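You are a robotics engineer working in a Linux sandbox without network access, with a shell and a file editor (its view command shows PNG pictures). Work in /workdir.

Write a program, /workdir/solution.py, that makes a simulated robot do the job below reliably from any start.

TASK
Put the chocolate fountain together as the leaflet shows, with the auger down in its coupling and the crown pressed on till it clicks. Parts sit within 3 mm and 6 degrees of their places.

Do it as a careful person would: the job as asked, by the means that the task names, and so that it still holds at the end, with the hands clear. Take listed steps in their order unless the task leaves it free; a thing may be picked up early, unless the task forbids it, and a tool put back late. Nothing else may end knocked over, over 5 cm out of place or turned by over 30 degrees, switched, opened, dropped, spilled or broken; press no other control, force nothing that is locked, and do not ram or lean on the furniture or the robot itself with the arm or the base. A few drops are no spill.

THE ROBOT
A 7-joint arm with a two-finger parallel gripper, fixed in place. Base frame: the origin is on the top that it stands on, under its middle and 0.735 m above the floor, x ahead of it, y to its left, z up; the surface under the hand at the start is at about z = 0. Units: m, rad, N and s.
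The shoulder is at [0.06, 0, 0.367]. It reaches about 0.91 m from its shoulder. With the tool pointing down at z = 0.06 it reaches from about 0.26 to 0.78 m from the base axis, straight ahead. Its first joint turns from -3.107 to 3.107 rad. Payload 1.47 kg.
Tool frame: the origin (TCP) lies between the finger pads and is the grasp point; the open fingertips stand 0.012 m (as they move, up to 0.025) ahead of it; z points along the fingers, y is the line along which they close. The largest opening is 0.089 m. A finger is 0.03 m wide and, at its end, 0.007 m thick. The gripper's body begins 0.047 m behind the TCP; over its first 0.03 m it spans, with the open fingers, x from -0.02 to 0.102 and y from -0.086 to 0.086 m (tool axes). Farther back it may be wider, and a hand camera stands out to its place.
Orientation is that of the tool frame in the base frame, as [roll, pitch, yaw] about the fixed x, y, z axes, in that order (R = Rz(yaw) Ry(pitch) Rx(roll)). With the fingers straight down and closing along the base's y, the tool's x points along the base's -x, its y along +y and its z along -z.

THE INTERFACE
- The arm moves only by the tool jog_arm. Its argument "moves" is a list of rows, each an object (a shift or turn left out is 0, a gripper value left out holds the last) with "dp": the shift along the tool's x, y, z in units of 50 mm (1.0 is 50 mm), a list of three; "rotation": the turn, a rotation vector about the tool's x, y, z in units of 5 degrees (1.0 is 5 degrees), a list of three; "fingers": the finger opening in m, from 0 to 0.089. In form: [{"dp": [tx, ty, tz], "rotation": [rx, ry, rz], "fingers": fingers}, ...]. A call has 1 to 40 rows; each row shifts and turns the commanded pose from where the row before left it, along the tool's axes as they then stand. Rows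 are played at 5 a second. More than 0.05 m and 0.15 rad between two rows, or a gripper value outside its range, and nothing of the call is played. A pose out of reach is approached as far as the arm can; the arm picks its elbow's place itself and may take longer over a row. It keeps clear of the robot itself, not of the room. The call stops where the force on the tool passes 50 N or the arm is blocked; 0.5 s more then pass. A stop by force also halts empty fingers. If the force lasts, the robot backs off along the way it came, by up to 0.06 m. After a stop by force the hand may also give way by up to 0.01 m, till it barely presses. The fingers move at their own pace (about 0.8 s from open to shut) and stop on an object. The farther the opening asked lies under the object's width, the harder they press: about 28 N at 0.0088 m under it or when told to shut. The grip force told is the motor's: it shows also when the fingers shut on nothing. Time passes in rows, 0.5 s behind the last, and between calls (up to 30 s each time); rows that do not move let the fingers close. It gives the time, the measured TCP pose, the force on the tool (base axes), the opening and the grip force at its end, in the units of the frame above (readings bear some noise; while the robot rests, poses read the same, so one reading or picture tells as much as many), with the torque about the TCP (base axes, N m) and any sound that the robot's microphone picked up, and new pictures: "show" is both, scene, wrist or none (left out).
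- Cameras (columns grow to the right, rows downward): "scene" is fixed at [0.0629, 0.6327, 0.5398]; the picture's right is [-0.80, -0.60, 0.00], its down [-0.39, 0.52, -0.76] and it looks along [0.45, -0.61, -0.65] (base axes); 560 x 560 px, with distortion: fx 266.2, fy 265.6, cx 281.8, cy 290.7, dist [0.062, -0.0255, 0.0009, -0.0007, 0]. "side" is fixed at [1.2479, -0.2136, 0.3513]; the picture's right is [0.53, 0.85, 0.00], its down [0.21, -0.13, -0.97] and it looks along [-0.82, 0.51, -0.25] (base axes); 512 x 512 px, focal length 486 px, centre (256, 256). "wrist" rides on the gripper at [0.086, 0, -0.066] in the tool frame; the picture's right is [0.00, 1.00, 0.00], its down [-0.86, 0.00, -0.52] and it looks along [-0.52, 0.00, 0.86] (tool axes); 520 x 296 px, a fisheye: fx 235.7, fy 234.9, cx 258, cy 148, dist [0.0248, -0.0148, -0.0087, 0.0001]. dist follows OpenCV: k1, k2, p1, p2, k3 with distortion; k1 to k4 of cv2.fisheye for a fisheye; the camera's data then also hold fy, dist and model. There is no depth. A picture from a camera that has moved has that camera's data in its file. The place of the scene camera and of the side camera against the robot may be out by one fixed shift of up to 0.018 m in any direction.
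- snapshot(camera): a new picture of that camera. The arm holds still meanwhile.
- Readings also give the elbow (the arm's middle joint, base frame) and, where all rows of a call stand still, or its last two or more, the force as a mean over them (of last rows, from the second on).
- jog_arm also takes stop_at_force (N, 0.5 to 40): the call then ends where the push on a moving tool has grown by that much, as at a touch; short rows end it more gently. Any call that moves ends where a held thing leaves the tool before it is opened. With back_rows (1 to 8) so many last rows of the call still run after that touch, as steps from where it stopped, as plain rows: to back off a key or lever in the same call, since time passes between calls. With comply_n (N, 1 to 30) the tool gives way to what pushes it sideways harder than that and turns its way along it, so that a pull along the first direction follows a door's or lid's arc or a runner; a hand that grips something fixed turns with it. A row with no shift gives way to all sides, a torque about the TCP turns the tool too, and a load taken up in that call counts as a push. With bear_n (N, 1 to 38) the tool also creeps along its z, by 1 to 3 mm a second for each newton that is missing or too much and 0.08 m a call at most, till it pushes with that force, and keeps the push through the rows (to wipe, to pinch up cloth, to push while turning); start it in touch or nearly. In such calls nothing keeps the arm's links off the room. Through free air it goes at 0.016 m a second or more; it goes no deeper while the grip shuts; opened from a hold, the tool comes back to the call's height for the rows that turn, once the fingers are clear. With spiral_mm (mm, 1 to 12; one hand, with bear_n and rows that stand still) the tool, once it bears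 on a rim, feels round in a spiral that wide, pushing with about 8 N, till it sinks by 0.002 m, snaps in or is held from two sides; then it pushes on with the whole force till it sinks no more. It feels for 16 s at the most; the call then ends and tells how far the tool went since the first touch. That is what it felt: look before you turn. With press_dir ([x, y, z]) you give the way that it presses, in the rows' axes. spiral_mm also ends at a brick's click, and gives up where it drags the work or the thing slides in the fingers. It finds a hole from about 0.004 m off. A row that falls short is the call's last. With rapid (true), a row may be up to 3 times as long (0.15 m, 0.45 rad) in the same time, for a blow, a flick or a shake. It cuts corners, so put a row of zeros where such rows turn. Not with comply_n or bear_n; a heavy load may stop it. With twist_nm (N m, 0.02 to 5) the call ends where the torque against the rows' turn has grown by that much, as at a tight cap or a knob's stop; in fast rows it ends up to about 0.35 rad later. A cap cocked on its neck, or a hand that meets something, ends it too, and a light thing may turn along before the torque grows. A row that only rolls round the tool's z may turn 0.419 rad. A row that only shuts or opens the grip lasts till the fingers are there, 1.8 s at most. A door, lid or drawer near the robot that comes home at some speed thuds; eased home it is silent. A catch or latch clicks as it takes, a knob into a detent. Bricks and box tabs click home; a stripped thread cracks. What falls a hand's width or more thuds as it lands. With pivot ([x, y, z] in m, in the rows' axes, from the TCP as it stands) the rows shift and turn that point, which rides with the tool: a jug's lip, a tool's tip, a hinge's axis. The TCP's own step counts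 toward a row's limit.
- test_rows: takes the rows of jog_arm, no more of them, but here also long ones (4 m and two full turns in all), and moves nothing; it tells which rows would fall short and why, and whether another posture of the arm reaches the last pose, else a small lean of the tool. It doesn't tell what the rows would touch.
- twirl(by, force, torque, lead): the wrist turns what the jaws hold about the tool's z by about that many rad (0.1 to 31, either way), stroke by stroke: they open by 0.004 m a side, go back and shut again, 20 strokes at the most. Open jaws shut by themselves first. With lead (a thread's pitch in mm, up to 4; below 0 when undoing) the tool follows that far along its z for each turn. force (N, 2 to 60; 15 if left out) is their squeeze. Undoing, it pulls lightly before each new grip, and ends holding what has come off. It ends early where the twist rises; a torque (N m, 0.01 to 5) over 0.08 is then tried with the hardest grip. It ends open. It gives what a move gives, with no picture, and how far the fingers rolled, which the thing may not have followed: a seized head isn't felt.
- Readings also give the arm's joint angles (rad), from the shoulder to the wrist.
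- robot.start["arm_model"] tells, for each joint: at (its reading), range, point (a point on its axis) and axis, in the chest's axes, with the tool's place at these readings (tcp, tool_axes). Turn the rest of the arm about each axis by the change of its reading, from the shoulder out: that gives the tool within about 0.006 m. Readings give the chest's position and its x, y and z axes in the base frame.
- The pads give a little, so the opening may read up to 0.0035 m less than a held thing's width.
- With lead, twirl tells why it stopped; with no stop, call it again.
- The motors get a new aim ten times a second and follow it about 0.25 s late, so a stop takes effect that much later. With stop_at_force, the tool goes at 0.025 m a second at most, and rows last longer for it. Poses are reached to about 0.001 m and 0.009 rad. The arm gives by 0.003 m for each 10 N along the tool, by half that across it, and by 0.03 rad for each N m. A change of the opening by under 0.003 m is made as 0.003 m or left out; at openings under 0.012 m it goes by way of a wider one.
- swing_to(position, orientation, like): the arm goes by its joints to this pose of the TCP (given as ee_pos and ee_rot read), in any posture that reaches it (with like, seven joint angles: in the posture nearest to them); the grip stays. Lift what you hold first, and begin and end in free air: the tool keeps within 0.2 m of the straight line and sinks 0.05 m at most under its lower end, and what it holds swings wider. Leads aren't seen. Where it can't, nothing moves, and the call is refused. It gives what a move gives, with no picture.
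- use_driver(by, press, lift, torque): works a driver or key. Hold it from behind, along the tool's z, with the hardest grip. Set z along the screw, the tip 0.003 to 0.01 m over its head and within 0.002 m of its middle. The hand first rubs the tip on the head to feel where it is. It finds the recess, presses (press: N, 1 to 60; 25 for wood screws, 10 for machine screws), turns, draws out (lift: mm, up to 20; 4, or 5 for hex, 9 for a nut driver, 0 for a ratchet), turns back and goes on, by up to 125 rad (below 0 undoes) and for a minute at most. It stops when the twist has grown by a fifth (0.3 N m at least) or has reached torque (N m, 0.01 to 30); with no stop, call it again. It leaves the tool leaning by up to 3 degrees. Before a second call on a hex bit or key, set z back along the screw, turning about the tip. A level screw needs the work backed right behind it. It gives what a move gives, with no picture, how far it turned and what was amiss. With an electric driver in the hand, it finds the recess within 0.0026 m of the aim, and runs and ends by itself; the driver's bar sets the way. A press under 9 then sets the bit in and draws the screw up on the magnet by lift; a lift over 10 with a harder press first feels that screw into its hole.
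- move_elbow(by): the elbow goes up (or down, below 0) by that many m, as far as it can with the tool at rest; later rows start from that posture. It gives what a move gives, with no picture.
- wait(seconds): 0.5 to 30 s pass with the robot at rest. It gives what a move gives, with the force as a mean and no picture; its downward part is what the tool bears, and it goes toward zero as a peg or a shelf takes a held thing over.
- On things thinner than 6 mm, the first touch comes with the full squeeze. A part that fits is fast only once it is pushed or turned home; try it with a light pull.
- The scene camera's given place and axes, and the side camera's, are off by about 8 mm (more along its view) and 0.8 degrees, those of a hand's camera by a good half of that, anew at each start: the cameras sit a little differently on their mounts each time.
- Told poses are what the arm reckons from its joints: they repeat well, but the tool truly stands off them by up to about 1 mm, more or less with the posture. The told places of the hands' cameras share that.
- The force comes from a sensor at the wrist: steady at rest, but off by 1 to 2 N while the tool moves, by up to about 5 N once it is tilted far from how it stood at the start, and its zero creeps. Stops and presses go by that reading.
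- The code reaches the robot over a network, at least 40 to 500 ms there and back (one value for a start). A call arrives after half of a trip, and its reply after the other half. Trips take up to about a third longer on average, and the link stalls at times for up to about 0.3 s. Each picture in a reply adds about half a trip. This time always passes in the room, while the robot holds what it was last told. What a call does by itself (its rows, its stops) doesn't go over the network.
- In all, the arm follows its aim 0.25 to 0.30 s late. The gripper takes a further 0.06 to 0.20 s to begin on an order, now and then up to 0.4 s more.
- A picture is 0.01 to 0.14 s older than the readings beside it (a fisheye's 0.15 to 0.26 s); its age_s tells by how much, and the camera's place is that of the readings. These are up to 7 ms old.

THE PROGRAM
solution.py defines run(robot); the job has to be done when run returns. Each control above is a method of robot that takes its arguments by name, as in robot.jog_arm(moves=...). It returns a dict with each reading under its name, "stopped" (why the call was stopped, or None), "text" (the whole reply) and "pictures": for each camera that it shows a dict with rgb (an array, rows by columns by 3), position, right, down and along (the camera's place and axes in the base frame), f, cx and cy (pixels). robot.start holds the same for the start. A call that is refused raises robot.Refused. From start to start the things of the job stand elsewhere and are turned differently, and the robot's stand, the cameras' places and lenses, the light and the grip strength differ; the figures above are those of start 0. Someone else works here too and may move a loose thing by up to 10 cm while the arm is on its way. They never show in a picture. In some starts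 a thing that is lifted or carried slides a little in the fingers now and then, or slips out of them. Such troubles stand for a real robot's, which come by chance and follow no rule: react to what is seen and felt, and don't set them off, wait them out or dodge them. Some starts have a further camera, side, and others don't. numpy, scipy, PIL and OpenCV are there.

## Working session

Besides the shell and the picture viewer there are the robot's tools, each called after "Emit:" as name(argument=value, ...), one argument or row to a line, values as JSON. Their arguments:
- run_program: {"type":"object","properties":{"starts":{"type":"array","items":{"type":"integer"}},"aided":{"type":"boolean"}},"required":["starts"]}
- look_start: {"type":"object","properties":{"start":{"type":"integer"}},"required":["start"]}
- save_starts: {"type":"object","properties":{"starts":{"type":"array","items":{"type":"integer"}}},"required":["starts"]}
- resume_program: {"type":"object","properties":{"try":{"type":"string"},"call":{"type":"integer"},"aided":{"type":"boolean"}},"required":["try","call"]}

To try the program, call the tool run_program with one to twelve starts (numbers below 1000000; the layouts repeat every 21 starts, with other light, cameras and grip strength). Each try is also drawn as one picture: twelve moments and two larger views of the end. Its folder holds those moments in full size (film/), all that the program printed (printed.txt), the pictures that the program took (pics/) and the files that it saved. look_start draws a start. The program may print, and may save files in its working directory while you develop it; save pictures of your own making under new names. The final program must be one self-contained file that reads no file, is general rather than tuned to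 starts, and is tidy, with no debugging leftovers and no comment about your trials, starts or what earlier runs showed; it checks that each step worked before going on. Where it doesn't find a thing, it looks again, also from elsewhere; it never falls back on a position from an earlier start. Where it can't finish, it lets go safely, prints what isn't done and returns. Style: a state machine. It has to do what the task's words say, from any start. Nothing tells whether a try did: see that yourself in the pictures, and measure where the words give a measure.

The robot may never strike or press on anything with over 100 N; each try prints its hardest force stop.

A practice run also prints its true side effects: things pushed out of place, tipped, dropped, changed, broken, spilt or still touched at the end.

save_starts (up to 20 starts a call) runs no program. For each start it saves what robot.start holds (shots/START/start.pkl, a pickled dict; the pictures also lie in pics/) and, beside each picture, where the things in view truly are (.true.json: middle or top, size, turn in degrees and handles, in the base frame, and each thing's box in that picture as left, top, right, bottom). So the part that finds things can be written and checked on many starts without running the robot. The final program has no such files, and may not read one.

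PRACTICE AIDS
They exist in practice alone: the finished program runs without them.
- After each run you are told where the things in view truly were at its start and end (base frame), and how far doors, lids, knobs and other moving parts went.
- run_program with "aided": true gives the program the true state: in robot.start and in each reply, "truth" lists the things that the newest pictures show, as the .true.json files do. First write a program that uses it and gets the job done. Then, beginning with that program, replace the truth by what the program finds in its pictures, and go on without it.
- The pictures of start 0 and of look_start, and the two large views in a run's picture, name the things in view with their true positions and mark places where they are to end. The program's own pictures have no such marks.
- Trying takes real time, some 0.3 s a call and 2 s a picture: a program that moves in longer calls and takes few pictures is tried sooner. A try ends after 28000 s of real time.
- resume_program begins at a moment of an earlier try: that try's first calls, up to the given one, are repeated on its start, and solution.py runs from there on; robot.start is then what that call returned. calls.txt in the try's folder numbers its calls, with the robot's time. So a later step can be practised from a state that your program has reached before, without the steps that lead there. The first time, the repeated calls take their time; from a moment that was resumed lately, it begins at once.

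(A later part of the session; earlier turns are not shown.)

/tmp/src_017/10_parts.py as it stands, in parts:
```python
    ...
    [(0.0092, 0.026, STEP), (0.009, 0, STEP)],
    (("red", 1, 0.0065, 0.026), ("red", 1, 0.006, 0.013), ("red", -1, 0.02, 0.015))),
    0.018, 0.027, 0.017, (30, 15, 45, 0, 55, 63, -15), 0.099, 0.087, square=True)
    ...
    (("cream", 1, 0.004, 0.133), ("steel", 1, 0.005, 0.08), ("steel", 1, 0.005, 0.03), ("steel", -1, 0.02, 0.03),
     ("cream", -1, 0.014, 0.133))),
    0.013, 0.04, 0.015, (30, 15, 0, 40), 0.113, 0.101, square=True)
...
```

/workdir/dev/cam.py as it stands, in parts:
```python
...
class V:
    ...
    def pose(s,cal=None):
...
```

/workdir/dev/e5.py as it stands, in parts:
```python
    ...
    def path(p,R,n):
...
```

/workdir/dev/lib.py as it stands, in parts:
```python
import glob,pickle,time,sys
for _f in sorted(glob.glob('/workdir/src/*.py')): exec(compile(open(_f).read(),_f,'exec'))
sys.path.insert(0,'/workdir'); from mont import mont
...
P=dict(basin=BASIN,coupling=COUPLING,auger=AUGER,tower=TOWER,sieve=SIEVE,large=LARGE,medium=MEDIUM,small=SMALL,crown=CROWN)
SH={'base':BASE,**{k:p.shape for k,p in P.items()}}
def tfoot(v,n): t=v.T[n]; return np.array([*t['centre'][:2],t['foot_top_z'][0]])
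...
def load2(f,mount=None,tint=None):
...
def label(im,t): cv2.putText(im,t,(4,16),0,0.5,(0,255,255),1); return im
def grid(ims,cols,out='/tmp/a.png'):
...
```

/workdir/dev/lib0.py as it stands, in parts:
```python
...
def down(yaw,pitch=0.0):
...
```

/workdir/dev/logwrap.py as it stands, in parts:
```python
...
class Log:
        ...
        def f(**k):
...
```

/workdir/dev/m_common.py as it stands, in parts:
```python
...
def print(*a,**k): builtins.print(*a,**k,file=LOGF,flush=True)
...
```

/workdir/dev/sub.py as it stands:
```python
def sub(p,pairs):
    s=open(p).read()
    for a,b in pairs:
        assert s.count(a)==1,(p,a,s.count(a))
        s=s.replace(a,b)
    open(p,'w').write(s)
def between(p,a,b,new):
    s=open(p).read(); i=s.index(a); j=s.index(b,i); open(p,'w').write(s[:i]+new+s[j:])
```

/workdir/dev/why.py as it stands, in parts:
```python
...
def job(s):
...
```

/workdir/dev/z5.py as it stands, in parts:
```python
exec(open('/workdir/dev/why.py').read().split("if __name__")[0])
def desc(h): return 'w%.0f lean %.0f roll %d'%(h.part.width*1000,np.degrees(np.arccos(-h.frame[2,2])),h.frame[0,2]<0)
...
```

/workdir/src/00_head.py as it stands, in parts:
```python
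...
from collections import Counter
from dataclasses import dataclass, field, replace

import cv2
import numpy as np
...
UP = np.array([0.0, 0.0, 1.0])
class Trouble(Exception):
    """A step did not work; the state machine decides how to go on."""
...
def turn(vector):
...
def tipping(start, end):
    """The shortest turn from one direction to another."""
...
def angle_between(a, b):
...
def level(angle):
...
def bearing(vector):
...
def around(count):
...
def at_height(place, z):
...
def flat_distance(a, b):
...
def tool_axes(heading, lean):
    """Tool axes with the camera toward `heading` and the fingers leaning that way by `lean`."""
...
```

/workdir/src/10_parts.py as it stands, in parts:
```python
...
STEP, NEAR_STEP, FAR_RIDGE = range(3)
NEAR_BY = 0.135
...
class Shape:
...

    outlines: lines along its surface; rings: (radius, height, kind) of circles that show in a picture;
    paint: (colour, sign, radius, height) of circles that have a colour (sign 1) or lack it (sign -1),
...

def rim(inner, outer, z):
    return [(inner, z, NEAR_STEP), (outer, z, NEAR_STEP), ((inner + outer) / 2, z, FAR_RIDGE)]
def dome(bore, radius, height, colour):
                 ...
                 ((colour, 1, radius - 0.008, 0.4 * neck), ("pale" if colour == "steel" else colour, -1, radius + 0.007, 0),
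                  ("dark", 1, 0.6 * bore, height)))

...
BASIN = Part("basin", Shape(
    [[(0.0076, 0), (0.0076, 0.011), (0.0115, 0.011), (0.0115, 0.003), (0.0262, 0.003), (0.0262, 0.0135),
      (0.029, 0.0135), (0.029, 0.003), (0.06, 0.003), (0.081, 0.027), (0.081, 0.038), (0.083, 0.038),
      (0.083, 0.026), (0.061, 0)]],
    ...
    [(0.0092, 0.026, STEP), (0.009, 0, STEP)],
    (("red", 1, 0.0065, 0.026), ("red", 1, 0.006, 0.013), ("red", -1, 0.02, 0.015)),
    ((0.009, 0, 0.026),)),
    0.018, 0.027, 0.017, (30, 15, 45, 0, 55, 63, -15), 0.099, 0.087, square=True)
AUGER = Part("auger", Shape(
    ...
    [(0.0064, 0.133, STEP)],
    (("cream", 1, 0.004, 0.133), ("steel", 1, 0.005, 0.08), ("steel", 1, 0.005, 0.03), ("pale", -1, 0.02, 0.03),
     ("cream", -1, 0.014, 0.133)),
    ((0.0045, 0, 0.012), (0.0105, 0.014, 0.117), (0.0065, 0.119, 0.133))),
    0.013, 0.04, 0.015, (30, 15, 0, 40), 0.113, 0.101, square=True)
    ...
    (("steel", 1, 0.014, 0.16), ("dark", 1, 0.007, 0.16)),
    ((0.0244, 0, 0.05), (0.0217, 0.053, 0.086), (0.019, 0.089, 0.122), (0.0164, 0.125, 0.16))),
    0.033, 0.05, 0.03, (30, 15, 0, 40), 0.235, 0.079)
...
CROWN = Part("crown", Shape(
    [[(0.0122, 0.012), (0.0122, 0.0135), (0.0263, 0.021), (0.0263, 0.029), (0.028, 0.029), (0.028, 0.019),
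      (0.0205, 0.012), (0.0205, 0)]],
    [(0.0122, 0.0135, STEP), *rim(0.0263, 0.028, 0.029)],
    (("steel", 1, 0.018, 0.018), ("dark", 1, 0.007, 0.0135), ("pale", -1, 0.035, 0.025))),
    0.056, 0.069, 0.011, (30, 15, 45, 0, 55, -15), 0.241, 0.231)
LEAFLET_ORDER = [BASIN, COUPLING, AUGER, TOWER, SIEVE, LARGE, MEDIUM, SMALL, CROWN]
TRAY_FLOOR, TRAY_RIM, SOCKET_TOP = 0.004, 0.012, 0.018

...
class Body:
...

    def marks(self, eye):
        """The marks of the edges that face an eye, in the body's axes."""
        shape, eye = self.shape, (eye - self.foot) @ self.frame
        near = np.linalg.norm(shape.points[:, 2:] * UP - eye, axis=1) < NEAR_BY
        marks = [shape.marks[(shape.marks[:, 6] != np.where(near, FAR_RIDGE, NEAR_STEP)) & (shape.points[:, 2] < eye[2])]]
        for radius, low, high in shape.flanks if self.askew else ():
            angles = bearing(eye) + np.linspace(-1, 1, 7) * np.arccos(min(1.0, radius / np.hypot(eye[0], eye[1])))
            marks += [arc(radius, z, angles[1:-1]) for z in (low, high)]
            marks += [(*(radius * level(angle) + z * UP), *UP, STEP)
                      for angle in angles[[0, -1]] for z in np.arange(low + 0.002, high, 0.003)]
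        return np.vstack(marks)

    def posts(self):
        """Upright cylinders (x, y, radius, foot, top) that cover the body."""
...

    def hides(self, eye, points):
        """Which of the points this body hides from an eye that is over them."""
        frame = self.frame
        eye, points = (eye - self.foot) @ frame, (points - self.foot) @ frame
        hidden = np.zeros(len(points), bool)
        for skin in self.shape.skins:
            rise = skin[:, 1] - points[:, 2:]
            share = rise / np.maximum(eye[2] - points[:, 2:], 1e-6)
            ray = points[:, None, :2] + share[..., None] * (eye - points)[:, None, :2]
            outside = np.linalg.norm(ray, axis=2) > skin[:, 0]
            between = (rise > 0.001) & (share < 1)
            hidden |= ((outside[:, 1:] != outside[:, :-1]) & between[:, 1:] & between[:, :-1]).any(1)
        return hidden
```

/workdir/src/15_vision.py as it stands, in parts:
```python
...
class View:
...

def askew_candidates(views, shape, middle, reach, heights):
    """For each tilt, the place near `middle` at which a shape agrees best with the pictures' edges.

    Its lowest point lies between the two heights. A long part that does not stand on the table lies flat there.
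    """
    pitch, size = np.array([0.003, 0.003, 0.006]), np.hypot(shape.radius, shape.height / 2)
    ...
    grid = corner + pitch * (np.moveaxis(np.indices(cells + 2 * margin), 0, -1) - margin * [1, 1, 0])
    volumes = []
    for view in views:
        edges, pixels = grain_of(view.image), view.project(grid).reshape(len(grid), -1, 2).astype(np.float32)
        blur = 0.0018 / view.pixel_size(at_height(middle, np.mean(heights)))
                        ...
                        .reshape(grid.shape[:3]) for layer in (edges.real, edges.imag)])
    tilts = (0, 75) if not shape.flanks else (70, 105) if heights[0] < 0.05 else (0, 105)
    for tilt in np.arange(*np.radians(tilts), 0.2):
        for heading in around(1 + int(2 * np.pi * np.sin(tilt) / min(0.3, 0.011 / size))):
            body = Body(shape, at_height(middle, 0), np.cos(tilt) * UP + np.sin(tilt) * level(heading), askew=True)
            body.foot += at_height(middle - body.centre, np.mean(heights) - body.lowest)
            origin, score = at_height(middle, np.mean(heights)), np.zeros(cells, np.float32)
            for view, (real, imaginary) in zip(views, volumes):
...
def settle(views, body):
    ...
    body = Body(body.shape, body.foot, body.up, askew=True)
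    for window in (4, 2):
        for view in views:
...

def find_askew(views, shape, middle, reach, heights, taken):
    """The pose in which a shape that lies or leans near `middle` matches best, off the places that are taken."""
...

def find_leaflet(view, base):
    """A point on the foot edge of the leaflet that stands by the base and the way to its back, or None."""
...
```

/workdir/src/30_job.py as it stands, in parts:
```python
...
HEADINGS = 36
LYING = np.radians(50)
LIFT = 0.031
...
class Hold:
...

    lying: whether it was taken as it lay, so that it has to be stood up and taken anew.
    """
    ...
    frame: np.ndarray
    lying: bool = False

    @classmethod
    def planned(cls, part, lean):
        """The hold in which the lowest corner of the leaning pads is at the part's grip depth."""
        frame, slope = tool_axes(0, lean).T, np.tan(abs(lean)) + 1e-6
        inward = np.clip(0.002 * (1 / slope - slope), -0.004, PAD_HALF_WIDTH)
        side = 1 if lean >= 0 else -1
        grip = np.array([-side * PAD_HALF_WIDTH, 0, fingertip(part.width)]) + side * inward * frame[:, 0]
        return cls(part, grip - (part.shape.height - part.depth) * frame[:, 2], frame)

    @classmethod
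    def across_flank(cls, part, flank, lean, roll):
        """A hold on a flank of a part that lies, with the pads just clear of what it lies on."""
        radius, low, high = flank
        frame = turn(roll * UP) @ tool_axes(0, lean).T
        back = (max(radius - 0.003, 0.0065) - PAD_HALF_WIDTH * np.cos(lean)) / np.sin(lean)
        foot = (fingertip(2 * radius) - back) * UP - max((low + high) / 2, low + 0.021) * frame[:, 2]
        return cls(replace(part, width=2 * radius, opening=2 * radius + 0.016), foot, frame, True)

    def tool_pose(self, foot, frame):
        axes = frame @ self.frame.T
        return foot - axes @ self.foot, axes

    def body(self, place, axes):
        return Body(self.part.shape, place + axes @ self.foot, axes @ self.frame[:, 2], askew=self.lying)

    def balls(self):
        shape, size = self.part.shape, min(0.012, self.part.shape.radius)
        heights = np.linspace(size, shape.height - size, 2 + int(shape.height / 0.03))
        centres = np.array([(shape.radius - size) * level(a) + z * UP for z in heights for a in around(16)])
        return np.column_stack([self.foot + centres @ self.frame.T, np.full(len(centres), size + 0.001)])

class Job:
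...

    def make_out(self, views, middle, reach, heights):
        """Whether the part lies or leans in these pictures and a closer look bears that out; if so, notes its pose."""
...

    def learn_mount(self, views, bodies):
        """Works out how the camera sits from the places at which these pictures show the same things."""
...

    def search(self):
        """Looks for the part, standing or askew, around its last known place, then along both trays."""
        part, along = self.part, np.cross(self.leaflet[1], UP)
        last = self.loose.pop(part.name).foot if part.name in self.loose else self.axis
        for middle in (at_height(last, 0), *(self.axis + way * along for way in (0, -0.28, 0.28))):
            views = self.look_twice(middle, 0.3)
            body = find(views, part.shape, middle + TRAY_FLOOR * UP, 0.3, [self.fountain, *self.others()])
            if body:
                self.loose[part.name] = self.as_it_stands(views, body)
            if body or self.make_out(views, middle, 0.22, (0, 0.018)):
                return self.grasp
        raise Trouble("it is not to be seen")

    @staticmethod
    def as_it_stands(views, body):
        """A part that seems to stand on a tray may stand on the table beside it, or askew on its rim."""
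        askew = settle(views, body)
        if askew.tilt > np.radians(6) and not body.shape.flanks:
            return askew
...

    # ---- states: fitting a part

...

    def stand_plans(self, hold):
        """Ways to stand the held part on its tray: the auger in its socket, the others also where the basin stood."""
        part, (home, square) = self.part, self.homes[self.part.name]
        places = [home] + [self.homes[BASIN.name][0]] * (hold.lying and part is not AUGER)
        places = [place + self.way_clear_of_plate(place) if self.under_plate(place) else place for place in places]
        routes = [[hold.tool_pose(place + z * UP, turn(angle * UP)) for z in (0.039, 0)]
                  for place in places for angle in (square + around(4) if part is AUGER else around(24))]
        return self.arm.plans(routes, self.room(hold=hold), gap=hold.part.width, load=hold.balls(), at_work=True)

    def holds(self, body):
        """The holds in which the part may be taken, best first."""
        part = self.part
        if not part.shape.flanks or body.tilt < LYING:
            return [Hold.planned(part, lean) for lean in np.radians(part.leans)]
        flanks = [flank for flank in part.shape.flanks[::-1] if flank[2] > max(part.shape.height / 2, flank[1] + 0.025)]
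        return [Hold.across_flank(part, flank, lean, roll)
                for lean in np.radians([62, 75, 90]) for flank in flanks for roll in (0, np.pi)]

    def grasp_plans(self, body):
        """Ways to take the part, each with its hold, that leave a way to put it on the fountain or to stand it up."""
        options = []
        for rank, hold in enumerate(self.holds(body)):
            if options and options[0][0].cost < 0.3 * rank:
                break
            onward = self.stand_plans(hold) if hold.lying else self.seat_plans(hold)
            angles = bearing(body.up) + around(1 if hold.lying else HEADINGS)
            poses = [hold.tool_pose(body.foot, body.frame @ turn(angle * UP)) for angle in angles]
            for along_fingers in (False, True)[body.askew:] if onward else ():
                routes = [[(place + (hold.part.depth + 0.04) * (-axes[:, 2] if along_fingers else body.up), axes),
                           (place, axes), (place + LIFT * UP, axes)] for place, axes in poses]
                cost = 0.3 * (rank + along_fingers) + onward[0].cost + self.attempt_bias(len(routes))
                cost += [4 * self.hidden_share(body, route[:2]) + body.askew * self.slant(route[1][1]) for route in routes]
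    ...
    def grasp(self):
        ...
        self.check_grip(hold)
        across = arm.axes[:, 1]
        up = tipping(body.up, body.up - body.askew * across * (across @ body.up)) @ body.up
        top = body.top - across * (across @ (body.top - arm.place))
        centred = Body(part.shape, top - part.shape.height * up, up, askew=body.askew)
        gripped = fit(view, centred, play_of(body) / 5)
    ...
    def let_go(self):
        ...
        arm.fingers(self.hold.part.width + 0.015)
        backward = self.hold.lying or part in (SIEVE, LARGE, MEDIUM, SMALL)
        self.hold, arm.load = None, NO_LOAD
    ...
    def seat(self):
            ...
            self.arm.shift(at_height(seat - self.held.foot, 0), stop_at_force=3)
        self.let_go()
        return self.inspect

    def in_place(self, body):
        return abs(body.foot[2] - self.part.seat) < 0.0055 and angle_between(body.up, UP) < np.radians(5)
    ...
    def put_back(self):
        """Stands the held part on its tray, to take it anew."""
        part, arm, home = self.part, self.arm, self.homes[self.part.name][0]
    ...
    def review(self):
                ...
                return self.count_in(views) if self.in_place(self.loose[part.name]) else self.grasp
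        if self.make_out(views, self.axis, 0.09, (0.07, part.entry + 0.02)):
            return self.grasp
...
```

View /tmp/a.png

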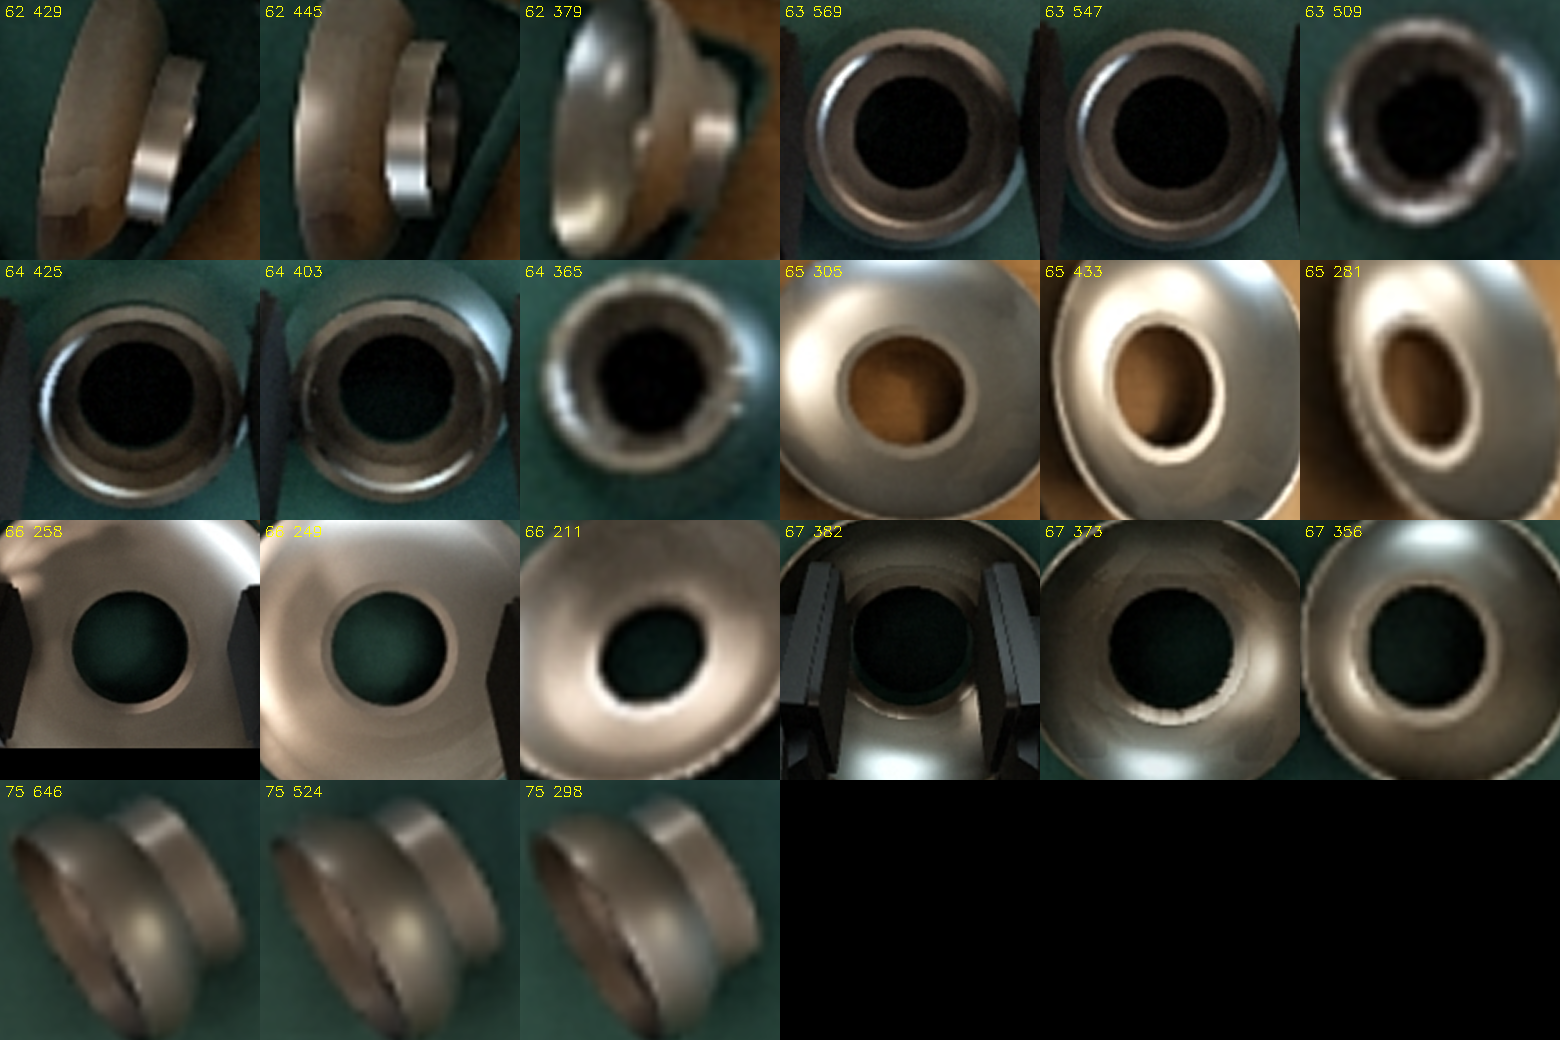

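```bash
cd /workdir && python - <<'E'
import sys; sys.path.insert(0,'dev')
from sub import *
p='src/10_parts.py'
between(p,'    outlines: lines along its surface;','def rim(','''    outlines: lines along its surface; rings: (radius, height, kind) of the circles that show when it stands;
    paint: (colour, sign, radius, height) of circles that have a colour (sign 1) or lack it (sign -1),
    the body's own colour first; side_rings: (radius, height) of further circles that show when it lies.
    """
    outlines: list
    rings: list
    paint: tuple = ()
    side_rings: tuple = ()

    def __post_init__(self):
        self.radius, self.height = np.vstack(self.outlines).max(0)
        self.is_rod = self.height > 2 * self.radius
        self.bands = np.array([(*a, *b) for line in self.outlines for a, b in zip(line, line[1:])])
        circles = [circle(*ring) for ring in self.rings]
        self.marks = np.vstack(circles)
        self.ring_of = np.repeat(np.arange(len(circles)), [len(marks) for marks in circles])
        self.points = self.marks[:, :3]
        self.side_marks = [circle(*ring) for ring in self.side_rings]

    def silhouette(self, eye):
        """Marks on the lines along which the surface turns away from an eye."""
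        marks = []
        for r, z, next_r, next_z in self.bands[np.abs(self.bands[:, 3] - self.bands[:, 1]) > 0.004]:
            slope, length = (next_r - r) / (next_z - z), np.hypot(next_r - r, next_z - z)
            cosine = (r + slope * (eye[2] - z)) / (np.hypot(eye[0], eye[1]) + 1e-9)
            for side in (-1, 1) if abs(cosine) < 1 else ():
                out = level(bearing(eye) + side * np.arccos(cosine))
                way = ((next_r - r) * out + (next_z - z) * UP) / length
                marks += [(*(r * out + z * UP + s * way), *way, STEP) for s in np.arange(0.0015, length, 0.003)]
        return np.reshape(marks, (-1, 7))


def circle(radius, z, kind=STEP):
    """Marks on a circle. A mark is a point on an edge, the edge's tangent there and its kind."""
    return np.array([(*(radius * level(angle) + z * UP), *level(angle + np.pi / 2), kind)
                     for angle in around(36 + int(500 * radius))])


''')
between(p,'    def marks(self, eye):','    def posts(self):','''    def marks(self, eye):
        """The marks of the edges that may show to an eye, in the body's axes."""
        shape, eye = self.shape, (eye - self.foot) @ self.frame
        near = np.linalg.norm(shape.points[:, 2:] * UP - eye, axis=1) < NEAR_BY
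        marks = shape.marks[shape.marks[:, 6] != np.where(near, FAR_RIDGE, NEAR_STEP)]
        if self.askew:
            return np.vstack([marks, *shape.side_marks, shape.silhouette(eye)])
        return marks[marks[:, 2] < eye[2]]

''')
s=open(p).read(); s=s[:s.index('    def hides(self, eye, points):')]+'''    def hides(self, eye, points):
        """Which of the points this body hides from an eye: their lines of sight cut one of its conical bands."""
        eye, points = (eye - self.foot) @ self.frame, (points - self.foot)[:, None] @ self.frame
        sight, (r, z, next_r, next_z) = eye - points, self.shape.bands.T
        rise = np.where(np.abs(sight[..., 2]) < 1e-5, 1e-5, sight[..., 2])
        slope = sight[..., :2] / rise[..., None]
        start, run = points[..., :2] + (z - points[..., 2])[..., None] * slope, (next_z - z)[:, None] * slope
        a, b = (run * run).sum(-1) - (next_r - r) ** 2, (start * run).sum(-1) - r * (next_r - r)
        square = b * b - a * ((start * start).sum(-1) - r * r)
        on_band = (np.multiply.outer([-1, 1], np.sqrt(np.abs(square))) - b) / (a + 1e-18)
        on_sight = (z + on_band * (next_z - z) - points[..., 2]) / rise
        beyond = on_sight * np.linalg.norm(sight, axis=-1) > (0.005 if self.askew else 0.0015)
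        return ((square > 0) & (on_band >= 0) & (on_band <= 1) & beyond & (on_sight < 1)).any((0, 2))
'''
open(p,'w').write(s)
sub(p,[('''                  ("dark", 1, 0.6 * bore, height)))''','''                  ("dark", 1, 0.6 * bore, height)), ((collar, neck),))'''),
('''("red", -1, 0.02, 0.015)),
    ((0.009, 0, 0.026),)),''','''("red", -1, 0.02, 0.015))),'''),
('''     ("cream", -1, 0.014, 0.133)),
    ((0.0045, 0, 0.012), (0.0105, 0.014, 0.117), (0.0065, 0.119, 0.133))),''','''     ("cream", -1, 0.014, 0.133))),'''),
('''    ((0.0244, 0, 0.05), (0.0217, 0.053, 0.086), (0.019, 0.089, 0.122), (0.0164, 0.125, 0.16))),''','''    ((0.0244, 0), (0.0244, 0.05), (0.0217, 0.086), (0.019, 0.122))),'''),
('''("pale", -1, 0.035, 0.025))),''','''("pale", -1, 0.035, 0.025)),
    ((0.0205, 0), (0.0205, 0.012))),'''),
])
p='src/15_vision.py'
sub(p,[("tilts = (0, 75) if not shape.flanks else (70, 105) if heights[0] < 0.05 else (0, 105)","tilts = (0, 185) if not shape.is_rod else (70, 105) if heights[0] < 0.05 else (0, 105)")])
E
sed -i 's/around(1 + int(2 \* np.pi \* np.sin(tilt) \/ min/around(1 + int(2 * np.pi * abs(np.sin(tilt)) \/ min/' src/15_vision.py
cat > dev/b2.py <<'E'
exec(open('/workdir/dev/lib.py').read())
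def crop(v,b,c,k,n):
    d=np.linalg.norm(v.eye-c); s=d/235*110/max(SH[k].radius,SH[k].height/2); p=v.project(c); M=np.array([[s,0,150-s*p[0]],[0,s,150-s*p[1]]])
    im=cv2.warpAffine(np.clip(v.rgb[:,:,::-1]*1.3,0,255).astype(np.uint8),M,(300,300),flags=cv2.INTER_CUBIC)
    pts=b.placed(b.marks(v.eye)[:,:3]); pts=pts[~b.hides(v.eye,pts)]
    for q in v.project(pts): cv2.circle(im,tuple(np.round(M@[*q,1]).astype(int).tolist()),1,(0,255,0),-1)
    return label(im,n)
CASES=[('022_start62','small',429,445),('022_start63','crown',509,517),('022_start64','crown',368,373),('022_start65','medium',305,308),('022_start66','large',230,236),('022_start67','small',356,373),('023_start75','crown',298,301),('021_start60','tower',None,None)]
if __name__=='__main__':
  ims=[]
  for r,k,a,b in CASES:
    fs=[glob.glob(f'runs/{r}/{n}_*.pkl')[0] for n in (a,b)] if a else [f for f in sorted(glob.glob(f'runs/{r}/*.pkl')) if int(f.split('/')[-1][:3])<=187][-2:]
    vs=[load2(f) for f in fs]; t=vs[1].T[k]; c=np.array(t['centre']); t0=time.time()
    B=find_askew(vs,SH[k],c+[.01,.005,0],0.03,(0,0.03),[])
    print(r,k,(B.centre-c)*1000,'tilt %.0f/%s m %.2f low %.1f  %.0fs'%(np.degrees(B.tilt),t['tilt'],B.match,B.lowest*1000,time.time()-t0))
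    ims+=[crop(v,B,c,k,r[-2:]) for v in vs]
  grid(ims,4)
E
OMP_NUM_THREADS=1 python dev/b2.py
```

```text
022_start62 small [-0.57  0.59 -0.3 ] tilt 124/124 m 0.68 low 3.5  3s
022_start63 crown [-0.16 -0.32  2.53] tilt 178/180 m 0.61 low 6.3  2s
022_start64 crown [-1.62 -1.05  0.82] tilt 176/180 m 0.62 low 3.4  2s
022_start65 medium [-0.29  2.21  1.39] tilt 177/180 m 0.52 low 0.0  2s
022_start66 large [0.17 0.03 0.52] tilt 178/180 m 0.54 low 3.5  3s
022_start67 small [-0.35  0.83 -0.41] tilt 174/180 m 0.50 low 1.5  2s
023_start75 crown [-0.69 -0.12 -0.51] tilt 64/71 m 0.48 low 3.7  2s
021_start60 tower [0.33 0.21 0.32] tilt 94/94 m 0.60 low 0.0  3s
```

View /tmp/a.png

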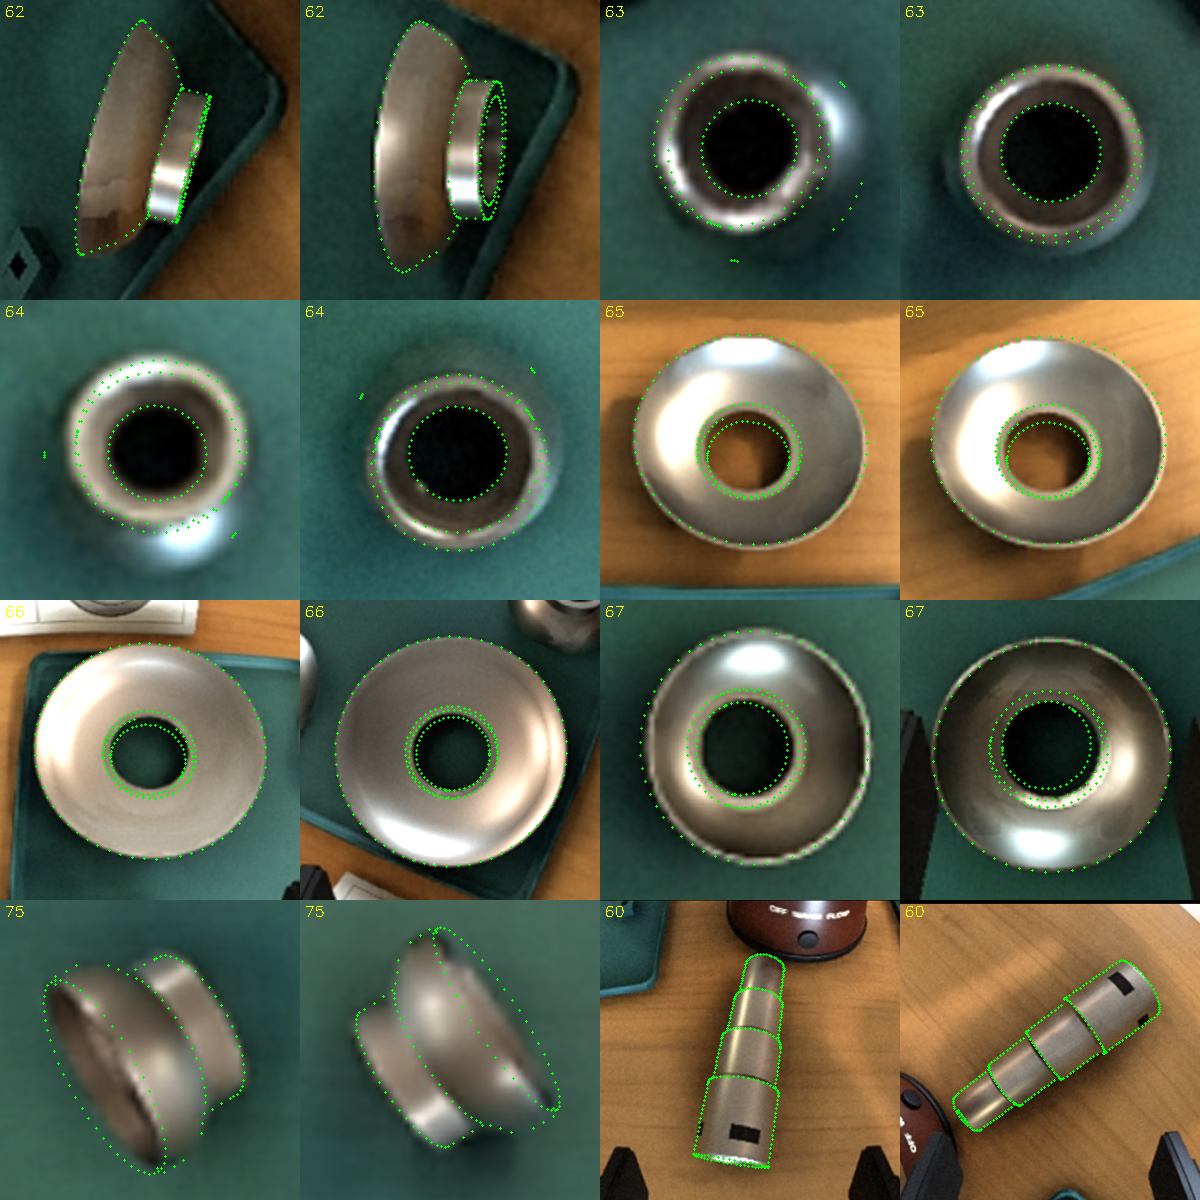

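```bash
cd /workdir && python - <<'E'
import sys; sys.path.insert(0,'dev')
from sub import *
p='src/10_parts.py'
sub(p,[('''(0.0263, 0.021), (0.0263, 0.029), (0.028, 0.029), (0.028, 0.019),
      (0.0205, 0.012), (0.0205, 0)]],''','''(0.025, 0.021), (0.0263, 0.029), (0.028, 0.029), (0.0266, 0.0205),
      (0.0205, 0.013), (0.0205, 0), (0.017, 0), (0.017, 0.012), (0.0122, 0.012)]],'''),
('''((0.0205, 0), (0.0205, 0.012))),''','''((0.0205, 0), (0.0205, 0.012), (0.028, 0.029))),'''),
('''        near = np.linalg.norm(shape.points[:, 2:] * UP - eye, axis=1) < NEAR_BY
        marks = shape.marks[shape.marks[:, 6] != np.where(near, FAR_RIDGE, NEAR_STEP)]
        if self.askew:
            return np.vstack([marks, *shape.side_marks, shape.silhouette(eye)])
        return marks[marks[:, 2] < eye[2]]
''','''        near = np.linalg.norm(shape.points[:, 2:] * UP - eye, axis=1) < NEAR_BY
        marks = shape.marks[shape.marks[:, 6] != np.where(near, FAR_RIDGE, NEAR_STEP)]
        if not self.askew:
            return marks[marks[:, 2] < eye[2]]
        if shape.side_marks and angle_between(eye, UP) > np.radians(50):
            marks = np.vstack([marks[marks[:, 6] == STEP], *shape.side_marks])
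        return np.vstack([marks, shape.silhouette(eye)])
'''),
('''((collar, neck),))''','''((collar, neck), (bore, neck)))''')])
sub('src/15_vision.py',[("for window in (4, 2):","for window in (4, 2.5, 1.5):")])
E
OMP_NUM_THREADS=1 python dev/b2.py
cat > dev/b3.py <<'E'
import sys
src=open('/workdir/dev/lib.py').read()
if sys.argv[1]=='old': src=src.replace('/workdir/src/','/workdir/bak/src_023/')
exec(src)
import collections; R=collections.defaultdict(list); t0=time.time()
for f in sorted(glob.glob('runs/023_start*/*_inspect_*.pkl')+glob.glob('runs/023_start*/*_carry_*.pkl')):
    st,k=f[:-4].split('_')[-2:]; v=load2(f); n=list(P).index(k); ax=at_height(tfoot(v,'base'),0); part=Body(SH[k],tfoot(v,k))
    if st=='carry' and not n: continue
    b=refit(v,Body(FOUNTAINS[n+1],ax)) if st=='inspect' else refit(v,Body(FOUNTAINS[n],ax),[part])
    c=fit(v,part,ON_AXIS,[Body(FOUNTAINS[n],ax)],window=4) if st=='inspect' else fit(v,part,IN_FINGERS,window=4)
    R[st,k].append((flat_distance(b.foot,ax)*1000,b.match,c.match,1000*abs(c.top[2]-part.top[2])))
for k,v in sorted(R.items()):
    v=np.array(v); print('%-18s'%' '.join(k),'err %.1f/%.1f m %.2f/%.2f part %.2f/%.2f dz %.1f'%(v[:,0].mean(),v[:,0].max(),v[:,1].mean(),v[:,1].min(),v[:,2].mean(),v[:,2].min(),v[:,3].max()))
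print(time.time()-t0)
E
export OMP_NUM_THREADS=1; python dev/b3.py old > /tmp/o.txt & python dev/b3.py new > /tmp/n.txt; wait; paste /tmp/o.txt <(cut -c19- /tmp/n.txt)
```

```text
022_start62 small [-0.97  0.56 -0.56] tilt 124/124 m 0.68 low 3.2  2s
022_start63 crown [-0.28 -0.12  3.85] tilt 179/180 m 0.62 low 8.0  2s
022_start64 crown [-1.17 -1.03  2.28] tilt 178/180 m 0.59 low 5.7  2s
022_start65 medium [-0.59  1.05  2.31] tilt 179/180 m 0.64 low 1.8  3s
022_start66 large [0.23 0.08 0.64] tilt 178/180 m 0.60 low 3.7  4s
022_start67 small [-0.25  0.04  5.26] tilt 178/180 m 0.57 low 8.7  3s
023_start75 crown [ 0.36  0.3  -2.58] tilt 70/71 m 0.60 low 2.2  3s
021_start60 tower [0.37 0.22 0.29] tilt 94/94 m 0.60 low 0.0  4s
carry auger        err 0.9/1.9 m 0.70/0.52 part 0.69/0.49 dz 4.4	 err 0.9/1.8 m 0.70/0.52 part 0.69/0.49 dz 4.4
carry coupling     err 1.0/2.1 m 0.57/0.38 part 0.70/0.59 dz 2.5	 err 1.0/2.1 m 0.57/0.38 part 0.71/0.59 dz 2.4
carry crown        err 1.1/2.7 m 0.65/0.57 part 0.72/0.63 dz 1.3	 err 1.1/2.7 m 0.65/0.57 part 0.72/0.63 dz 1.3
carry large        err 1.3/2.7 m 0.50/0.40 part 0.58/0.46 dz 1.6	 err 1.3/2.7 m 0.50/0.40 part 0.58/0.46 dz 1.6
carry medium       err 1.2/3.4 m 0.48/0.41 part 0.55/0.49 dz 1.9	 err 1.2/3.4 m 0.48/0.41 part 0.55/0.49 dz 1.9
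carry sieve        err 1.1/3.0 m 0.46/0.31 part 0.48/0.38 dz 2.3	 err 1.1/3.0 m 0.46/0.31 part 0.48/0.38 dz 2.3
carry small        err 1.0/1.9 m 0.59/0.43 part 0.53/0.46 dz 1.6	 err 1.0/1.9 m 0.59/0.43 part 0.53/0.49 dz 1.6
carry tower        err 1.1/2.2 m 0.47/0.31 part 0.54/0.45 dz 3.1	 err 1.1/2.2 m 0.47/0.31 part 0.54/0.45 dz 3.1
inspect auger      err 0.9/2.2 m 0.61/0.52 part 0.67/0.58 dz 3.5	 err 0.9/2.2 m 0.61/0.52 part 0.67/0.58 dz 3.5
inspect basin      err 1.1/2.0 m 0.54/0.44 part 0.62/0.48 dz 0.7	 err 1.1/2.0 m 0.54/0.44 part 0.62/0.48 dz 0.7
inspect coupling   err 0.8/1.8 m 0.70/0.54 part 0.79/0.73 dz 3.9	 err 0.8/1.8 m 0.70/0.54 part 0.79/0.73 dz 3.8
inspect crown      err 1.2/2.1 m 0.61/0.47 part 0.61/0.48 dz 3.8	 err 1.2/2.1 m 0.61/0.47 part 0.61/0.48 dz 3.8
inspect large      err 0.9/2.9 m 0.53/0.42 part 0.75/0.63 dz 2.1	 err 0.9/2.9 m 0.53/0.42 part 0.75/0.64 dz 2.2
inspect medium     err 1.0/2.4 m 0.60/0.46 part 0.65/0.58 dz 2.9	 err 1.0/2.4 m 0.60/0.46 part 0.65/0.58 dz 2.9
inspect sieve      err 1.2/3.1 m 0.51/0.38 part 0.56/0.43 dz 1.9	 err 1.2/3.1 m 0.51/0.38 part 0.56/0.43 dz 2.2
inspect small      err 1.0/2.4 m 0.62/0.53 part 0.60/0.42 dz 3.0	 err 1.0/2.4 m 0.62/0.53 part 0.61/0.42 dz 3.0
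inspect tower      err 0.9/2.1 m 0.57/0.44 part 0.59/0.44 dz 3.0	 err 0.9/2.1 m 0.57/0.44 part 0.59/0.44 dz 3.0
74.9332709312439	
```

```bash
cd /workdir && python - <<'E'
import sys; sys.path.insert(0,'dev')
from sub import *
p='src/15_vision.py'
between(p,'def find_askew(','def find_leaflet(','''def find_askew(views, shape, middle, reach, heights, taken, leaflet):
    """The likeliest poses, at different places, of a shape that lies or leans near `middle`, off those that are taken."""
    guesses = sorted(askew_candidates(views, shape, middle, reach, heights, leaflet), key=lambda body: -body.match)
    found = []
    for body in sorted((settle(views, guess) for guess in guesses[:30]), key=lambda body: -body.match):
        if (body.match > GOOD_MATCH and all(np.linalg.norm(body.top - other.top) > 0.015 for other in taken)
                and all(flat_distance(body.centre, other.centre) > 0.04 for other in found)):
            found.append(body)
    return found[:3]


''')
sub(p,[('''def askew_candidates(views, shape, middle, reach, heights):
    """For each tilt, the place near `middle` at which a shape agrees best with the pictures' edges.

    Its lowest point lies between the two heights. A long part that does not stand on the table lies flat there.
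''','''def askew_candidates(views, shape, middle, reach, heights, leaflet):
    """For each tilt, the place near `middle` and before the leaflet at which a shape agrees best with the pictures.

    Its lowest point lies between the two heights. A rod that does not stand on the table lies flat there.
'''),
('''    volumes = []
    for view in views:
        edges''','''    behind = (corner + pitch * np.moveaxis(np.indices(cells), 0, -1) - leaflet[0]) @ leaflet[1] > 0
    volumes = []
    for view in views:
        edges'''),
("np.zeros(cells, np.float32)","-np.float32(behind)")])
sub('src/10_parts.py',[("TRAY_FLOOR, TRAY_RIM","DOMES = SIEVE, LARGE, MEDIUM, SMALL\nTRAY_FLOOR, TRAY_RIM")])
p='src/30_job.py'
between(p,'    @classmethod\n    def across_flank','    def tool_pose(','''    @classmethod
    def across_rod(cls, part, band, lean, roll):
        """A hold on one band of a rod that lies, with the pads just clear of what it lies on."""
        radius, high, _, low = band
        frame = turn(roll * UP) @ tool_axes(0, lean).T
        back = (max(radius - 0.003, 0.0065) - PAD_HALF_WIDTH * np.cos(lean)) / np.sin(lean)
        foot = (fingertip(2 * radius) - back) * UP - max((low + high) / 2, low + 0.021) * frame[:, 2]
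        return cls(replace(part, width=2 * radius, opening=2 * radius + 0.016), foot, frame,
                   (0,) if part is AUGER else (0, -92, 92))

    @classmethod
    def by_sleeve(cls, part, lean):
        """A hold on the sleeve of a crown that lies upside down."""
        hold = cls.planned(replace(part, width=0.041, opening=0.06), lean)
        return cls(hold.part, hold.foot + part.shape.height * hold.frame[:, 2], hold.frame * [-1, 1, -1], (-92, -80, 80, 92))

    @classmethod
    def by_skirt(cls, part, roll):
        """A hold on the rim of an overturned dome, with a finger on either face of its skirt."""
        r, z, radius, _ = part.shape.bands[-1]
        inward, tangent = np.array([radius - r, 0, z]) / np.hypot(radius - r, z), level(np.pi / 2)
        frame = turn(roll * UP) @ np.array([tangent, np.cross(inward, tangent), inward])
        foot = (fingertip(0.003) - 0.013) * UP + radius * frame[:, 0]
        return cls(replace(part, width=0.003, opening=0.026), foot, frame, (35, 45, 55, 65))

    @property
    def lying(self):
        return bool(self.tilts)

''')
sub(p,[('''    lying: whether it was taken as it lay, so that it has to be stood up and taken anew.''','''    A part that was taken as it lay has to be set down, at one of the `tilts` (degrees), and taken anew.'''),
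('''    lying: bool = False
''','''    tilts: tuple = ()
'''),
("LYING = np.radians(50)","LYING, OVERTURNED = np.radians([50, 95])"),
("part in (SIEVE, LARGE, MEDIUM, SMALL)","part in DOMES"),
('''        across = arm.axes[:, 1]
        up = tipping(body.up, body.up - body.askew * across * (across @ body.up)) @ body.up
        top = body.top - across * (across @ (body.top - arm.place))
''','''        across, meant = arm.axes[:, 1], hold.body(arm.place, arm.axes)
        up = tipping(body.up, body.up - body.askew * across * (across @ (body.up - meant.up))) @ body.up
        top = body.top - across * (across @ (body.top - meant.top))
'''),
("around(1 if hold.lying else HEADINGS)","around(1 if hold.lying and body.shape.is_rod else HEADINGS)"),
('''        self.let_go()
        self.loose[part.name].foot[2] = home[2]
        return self.see_fountain if away else self.grasp
''','''        tipped = self.held.tilt > np.radians(20)
        self.let_go()
        self.loose[part.name].foot[2] = home[2]
        return self.search if tipped else self.see_fountain if away else self.grasp
'''),
('''"""Stands the held part on its tray, to take it anew."""''','''"""Sets the held part down on a tray, to take it anew."""'''),
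("if self.make_out(views, self.axis, 0.09, (0.07, part.entry + 0.02)):","if self.make_out(self.guesses(views, self.axis, 0.09, 0.07, part.entry + 0.02)):")])
between(p,'    def make_out(','    def learn_mount(','''    def guesses(self, views, middle, reach, *heights):
        return find_askew(views, self.part.shape, middle, reach, heights, self.layers() + self.others(), self.leaflet)

    def make_out(self, guesses):
        """Whether a closer look shows the part, however it lies, at one of these guesses; if so, notes its pose."""
        for guess in guesses:
            views, low = self.look_from_two_sides(guess.centre, 0.19, guess.posts()), max(0.0, guess.lowest - 0.02)
            found = self.guesses(views, guess.centre, 0.03, low, low + 0.04)
            if found and found[0].match > SURE_MATCH:
                self.loose[self.part.name] = self.as_it_stands(views, found[0])
                return True
        return False

    @staticmethod
    def as_it_stands(views, body):
        """A part that is low and all but upright stands level, on a tray or on the table beside it."""
        if body.tilt > np.radians(4) or body.lowest > TRAY_RIM:
            return body
        on_tray = max(painted(view, body, (("teal", 1, body.shape.radius + 0.006, 0),)) for view in views) > 0.5
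        return Body(body.shape, at_height(body.top, TRAY_FLOOR * on_tray))

''')
between(p,'    def search(self):','    # ---- states: fitting a part','''    def search(self):
        """Looks for the part, standing or fallen, around its last known place, then along both trays and before them."""
        part, back = self.part, self.leaflet[1]
        last = self.loose.pop(part.name).foot if part.name in self.loose else self.axis
        spots = [self.axis + way * np.cross(back, UP) - ahead * back for ahead in (0, 0.25) for way in (0, -0.28, 0.28)]
        for middle in [at_height(last, 0)] + sorted(spots, key=lambda place: flat_distance(place, last)):
            try:
                views = self.look_twice(middle, 0.3)
            except NoWay:
                continue
            body = find(views, part.shape, middle + TRAY_FLOOR * UP, 0.3, [self.fountain, *self.others()])
            if body and (part.shape.is_rod or not self.make_out([body])):
                self.loose[part.name] = self.as_it_stands(views, body)
            if body or self.make_out(self.guesses(views, middle, 0.22, 0, 0.018)):
                return self.grasp
        raise Trouble("it is not to be seen")

''')
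between(p,'    def stand_plans(','    def grasp_plans(','''    def stand_plans(self, hold):
        """Ways to set the held part down, as upright as can be, at its own place or where the basin stood.

        A part that is let go leaning on its rim will tip onto that place.
        """
        part, (home, square) = self.part, self.homes[self.part.name]
        places = [home] + [self.homes[BASIN.name][0]] * (hold.lying and part is not AUGER)
        places = [place + self.way_clear_of_plate(place) if self.under_plate(place) else place for place in places]
        angles = square + around(4) if part is AUGER else around(24)
        routes, costs = [], []
        for place, tilt, angle in product(places, np.radians(hold.tilts or [0]), angles):
            frame = turn(angle * UP) @ turn([0, tilt, 0])
            body = Body(part.shape, 0 * UP, frame[:, 2])
            aside = -body.centre if abs(tilt) > np.radians(70) else part.shape.radius * (level(angle) - frame[:, 0])
            routes.append([hold.tool_pose(place + at_height(aside, z - body.lowest), frame) for z in (0.039, 0)])
            costs.append(6 * abs(tilt))
        return self.arm.plans(routes, self.room(hold=hold), costs, gap=hold.part.width, load=hold.balls(), at_work=True)

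    def holds(self, body):
        """The holds in which the part may be taken, best first."""
        part, rolls = self.part, (0, np.pi)
        if part.shape.is_rod and body.tilt > LYING:
            bands = [band for band in part.shape.bands if band[1] - band[3] > 0.025]
            return [Hold.across_rod(part, band, lean, roll) for lean, band, roll in product(np.radians([62, 75, 90]), bands, rolls)]
        if body.tilt < OVERTURNED:
            return [Hold.planned(part, lean) for lean in np.radians(part.leans)]
        if part is CROWN:
            return [Hold.by_sleeve(part, lean) for lean in np.radians([60, 52])]
        return [Hold.by_skirt(part, roll) for roll in rolls if part in DOMES]

''')
sub('src/00_head.py',[("from dataclasses import dataclass, field, replace\n","from dataclasses import dataclass, field, replace\nfrom itertools import product\n")])
E
cat > dev/b4.py <<'E'
exec(open('/workdir/dev/why.py').read().split("if __name__")[0])
rng=np.random.default_rng(int(sys.argv[1]))
for s in (0,1,3,5,6,7,9,11):
    out=[]
    for k,tilt in (('large',180),('medium',180),('small',180),('small',124),('crown',180),('crown',71),('tower',93)):
        J=job(s); p=P[k]; J.homes={n:(b.foot,0.0) for n,b in J.loose.items()}; J.fitted=LEAFLET_ORDER.index(p)
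        for q in LEAFLET_ORDER[:J.fitted]: J.loose.pop(q.name,None)
        home=J.homes['basin' if k=='tower' else p.name][0]; t=np.radians(tilt-0.5); b=Body(p.shape,0*UP,np.cos(t)*UP+np.sin(t)*level(rng.uniform(0,7)),askew=True); b.foot=home+at_height(-b.centre,-b.lowest)
        J.loose[p.name]=b; t0=time.time(); o=J.grasp_plans(b); dt=time.time()-t0
        if not o: out.append(f'{k}{tilt}: NONE'); continue
        pl,h=o[0]; to=np.degrees(h.body(*J.stand_plans(h)[0].route[-1]).tilt) if h.lying else -1
        out.append(f'{k}{tilt}: c{pl.cost-max(to,0)/9.55:.1f} ->{to:.0f} {dt:.0f}s')
    print(s,' | '.join(out),flush=True)
E
OMP_NUM_THREADS=1 python dev/b4.py 0
```

```text
0 large180: c6.2 ->45 2s | medium180: c4.8 ->55 1s | small180: c4.3 ->65 1s | small124: c2.8 ->65 1s | crown180: c3.1 ->80 1s | crown71: NONE | tower93: c4.4 ->92 14s
1 large180: c6.3 ->45 2s | medium180: c4.6 ->55 2s | small180: c4.4 ->65 1s | small124: c2.6 ->65 1s | crown180: c3.1 ->80 1s | crown71: NONE | tower93: c2.5 ->0 6s
3 large180: c5.3 ->45 2s | medium180: c4.6 ->55 1s | small180: c4.3 ->65 1s | small124: c3.5 ->65 1s | crown180: c3.0 ->80 1s | crown71: NONE | tower93: c2.2 ->0 5s
5 large180: c6.7 ->45 2s | medium180: c4.6 ->55 2s | small180: c4.3 ->65 2s | small124: c3.1 ->65 2s | crown180: c3.6 ->80 2s | crown71: NONE | tower93: NONE
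6 large180: c6.6 ->45 2s | medium180: c4.6 ->55 2s | small180: c4.3 ->65 1s | small124: c3.0 ->65 1s | crown180: c2.9 ->92 1s | crown71: NONE | tower93: c1.2 ->0 2s
7 large180: c8.1 ->45 2s | medium180: c5.3 ->55 1s | small180: c4.2 ->65 1s | small124: c2.5 ->65 2s | crown180: c4.1 ->80 1s | crown71: NONE | tower93: c2.3 ->0 5s
9 large180: c6.5 ->45 2s | medium180: c4.6 ->55 1s | small180: c4.3 ->65 1s | small124: c2.9 ->65 1s | crown180: c3.6 ->80 1s | crown71: NONE | tower93: NONE
11 large180: c6.6 ->45 2s | medium180: c4.6 ->55 2s | small180: c4.3 ->65 2s | small124: c2.6 ->65 2s | crown180: c3.1 ->80 1s | crown71: NONE | tower93: c2.5 ->0 6s
```

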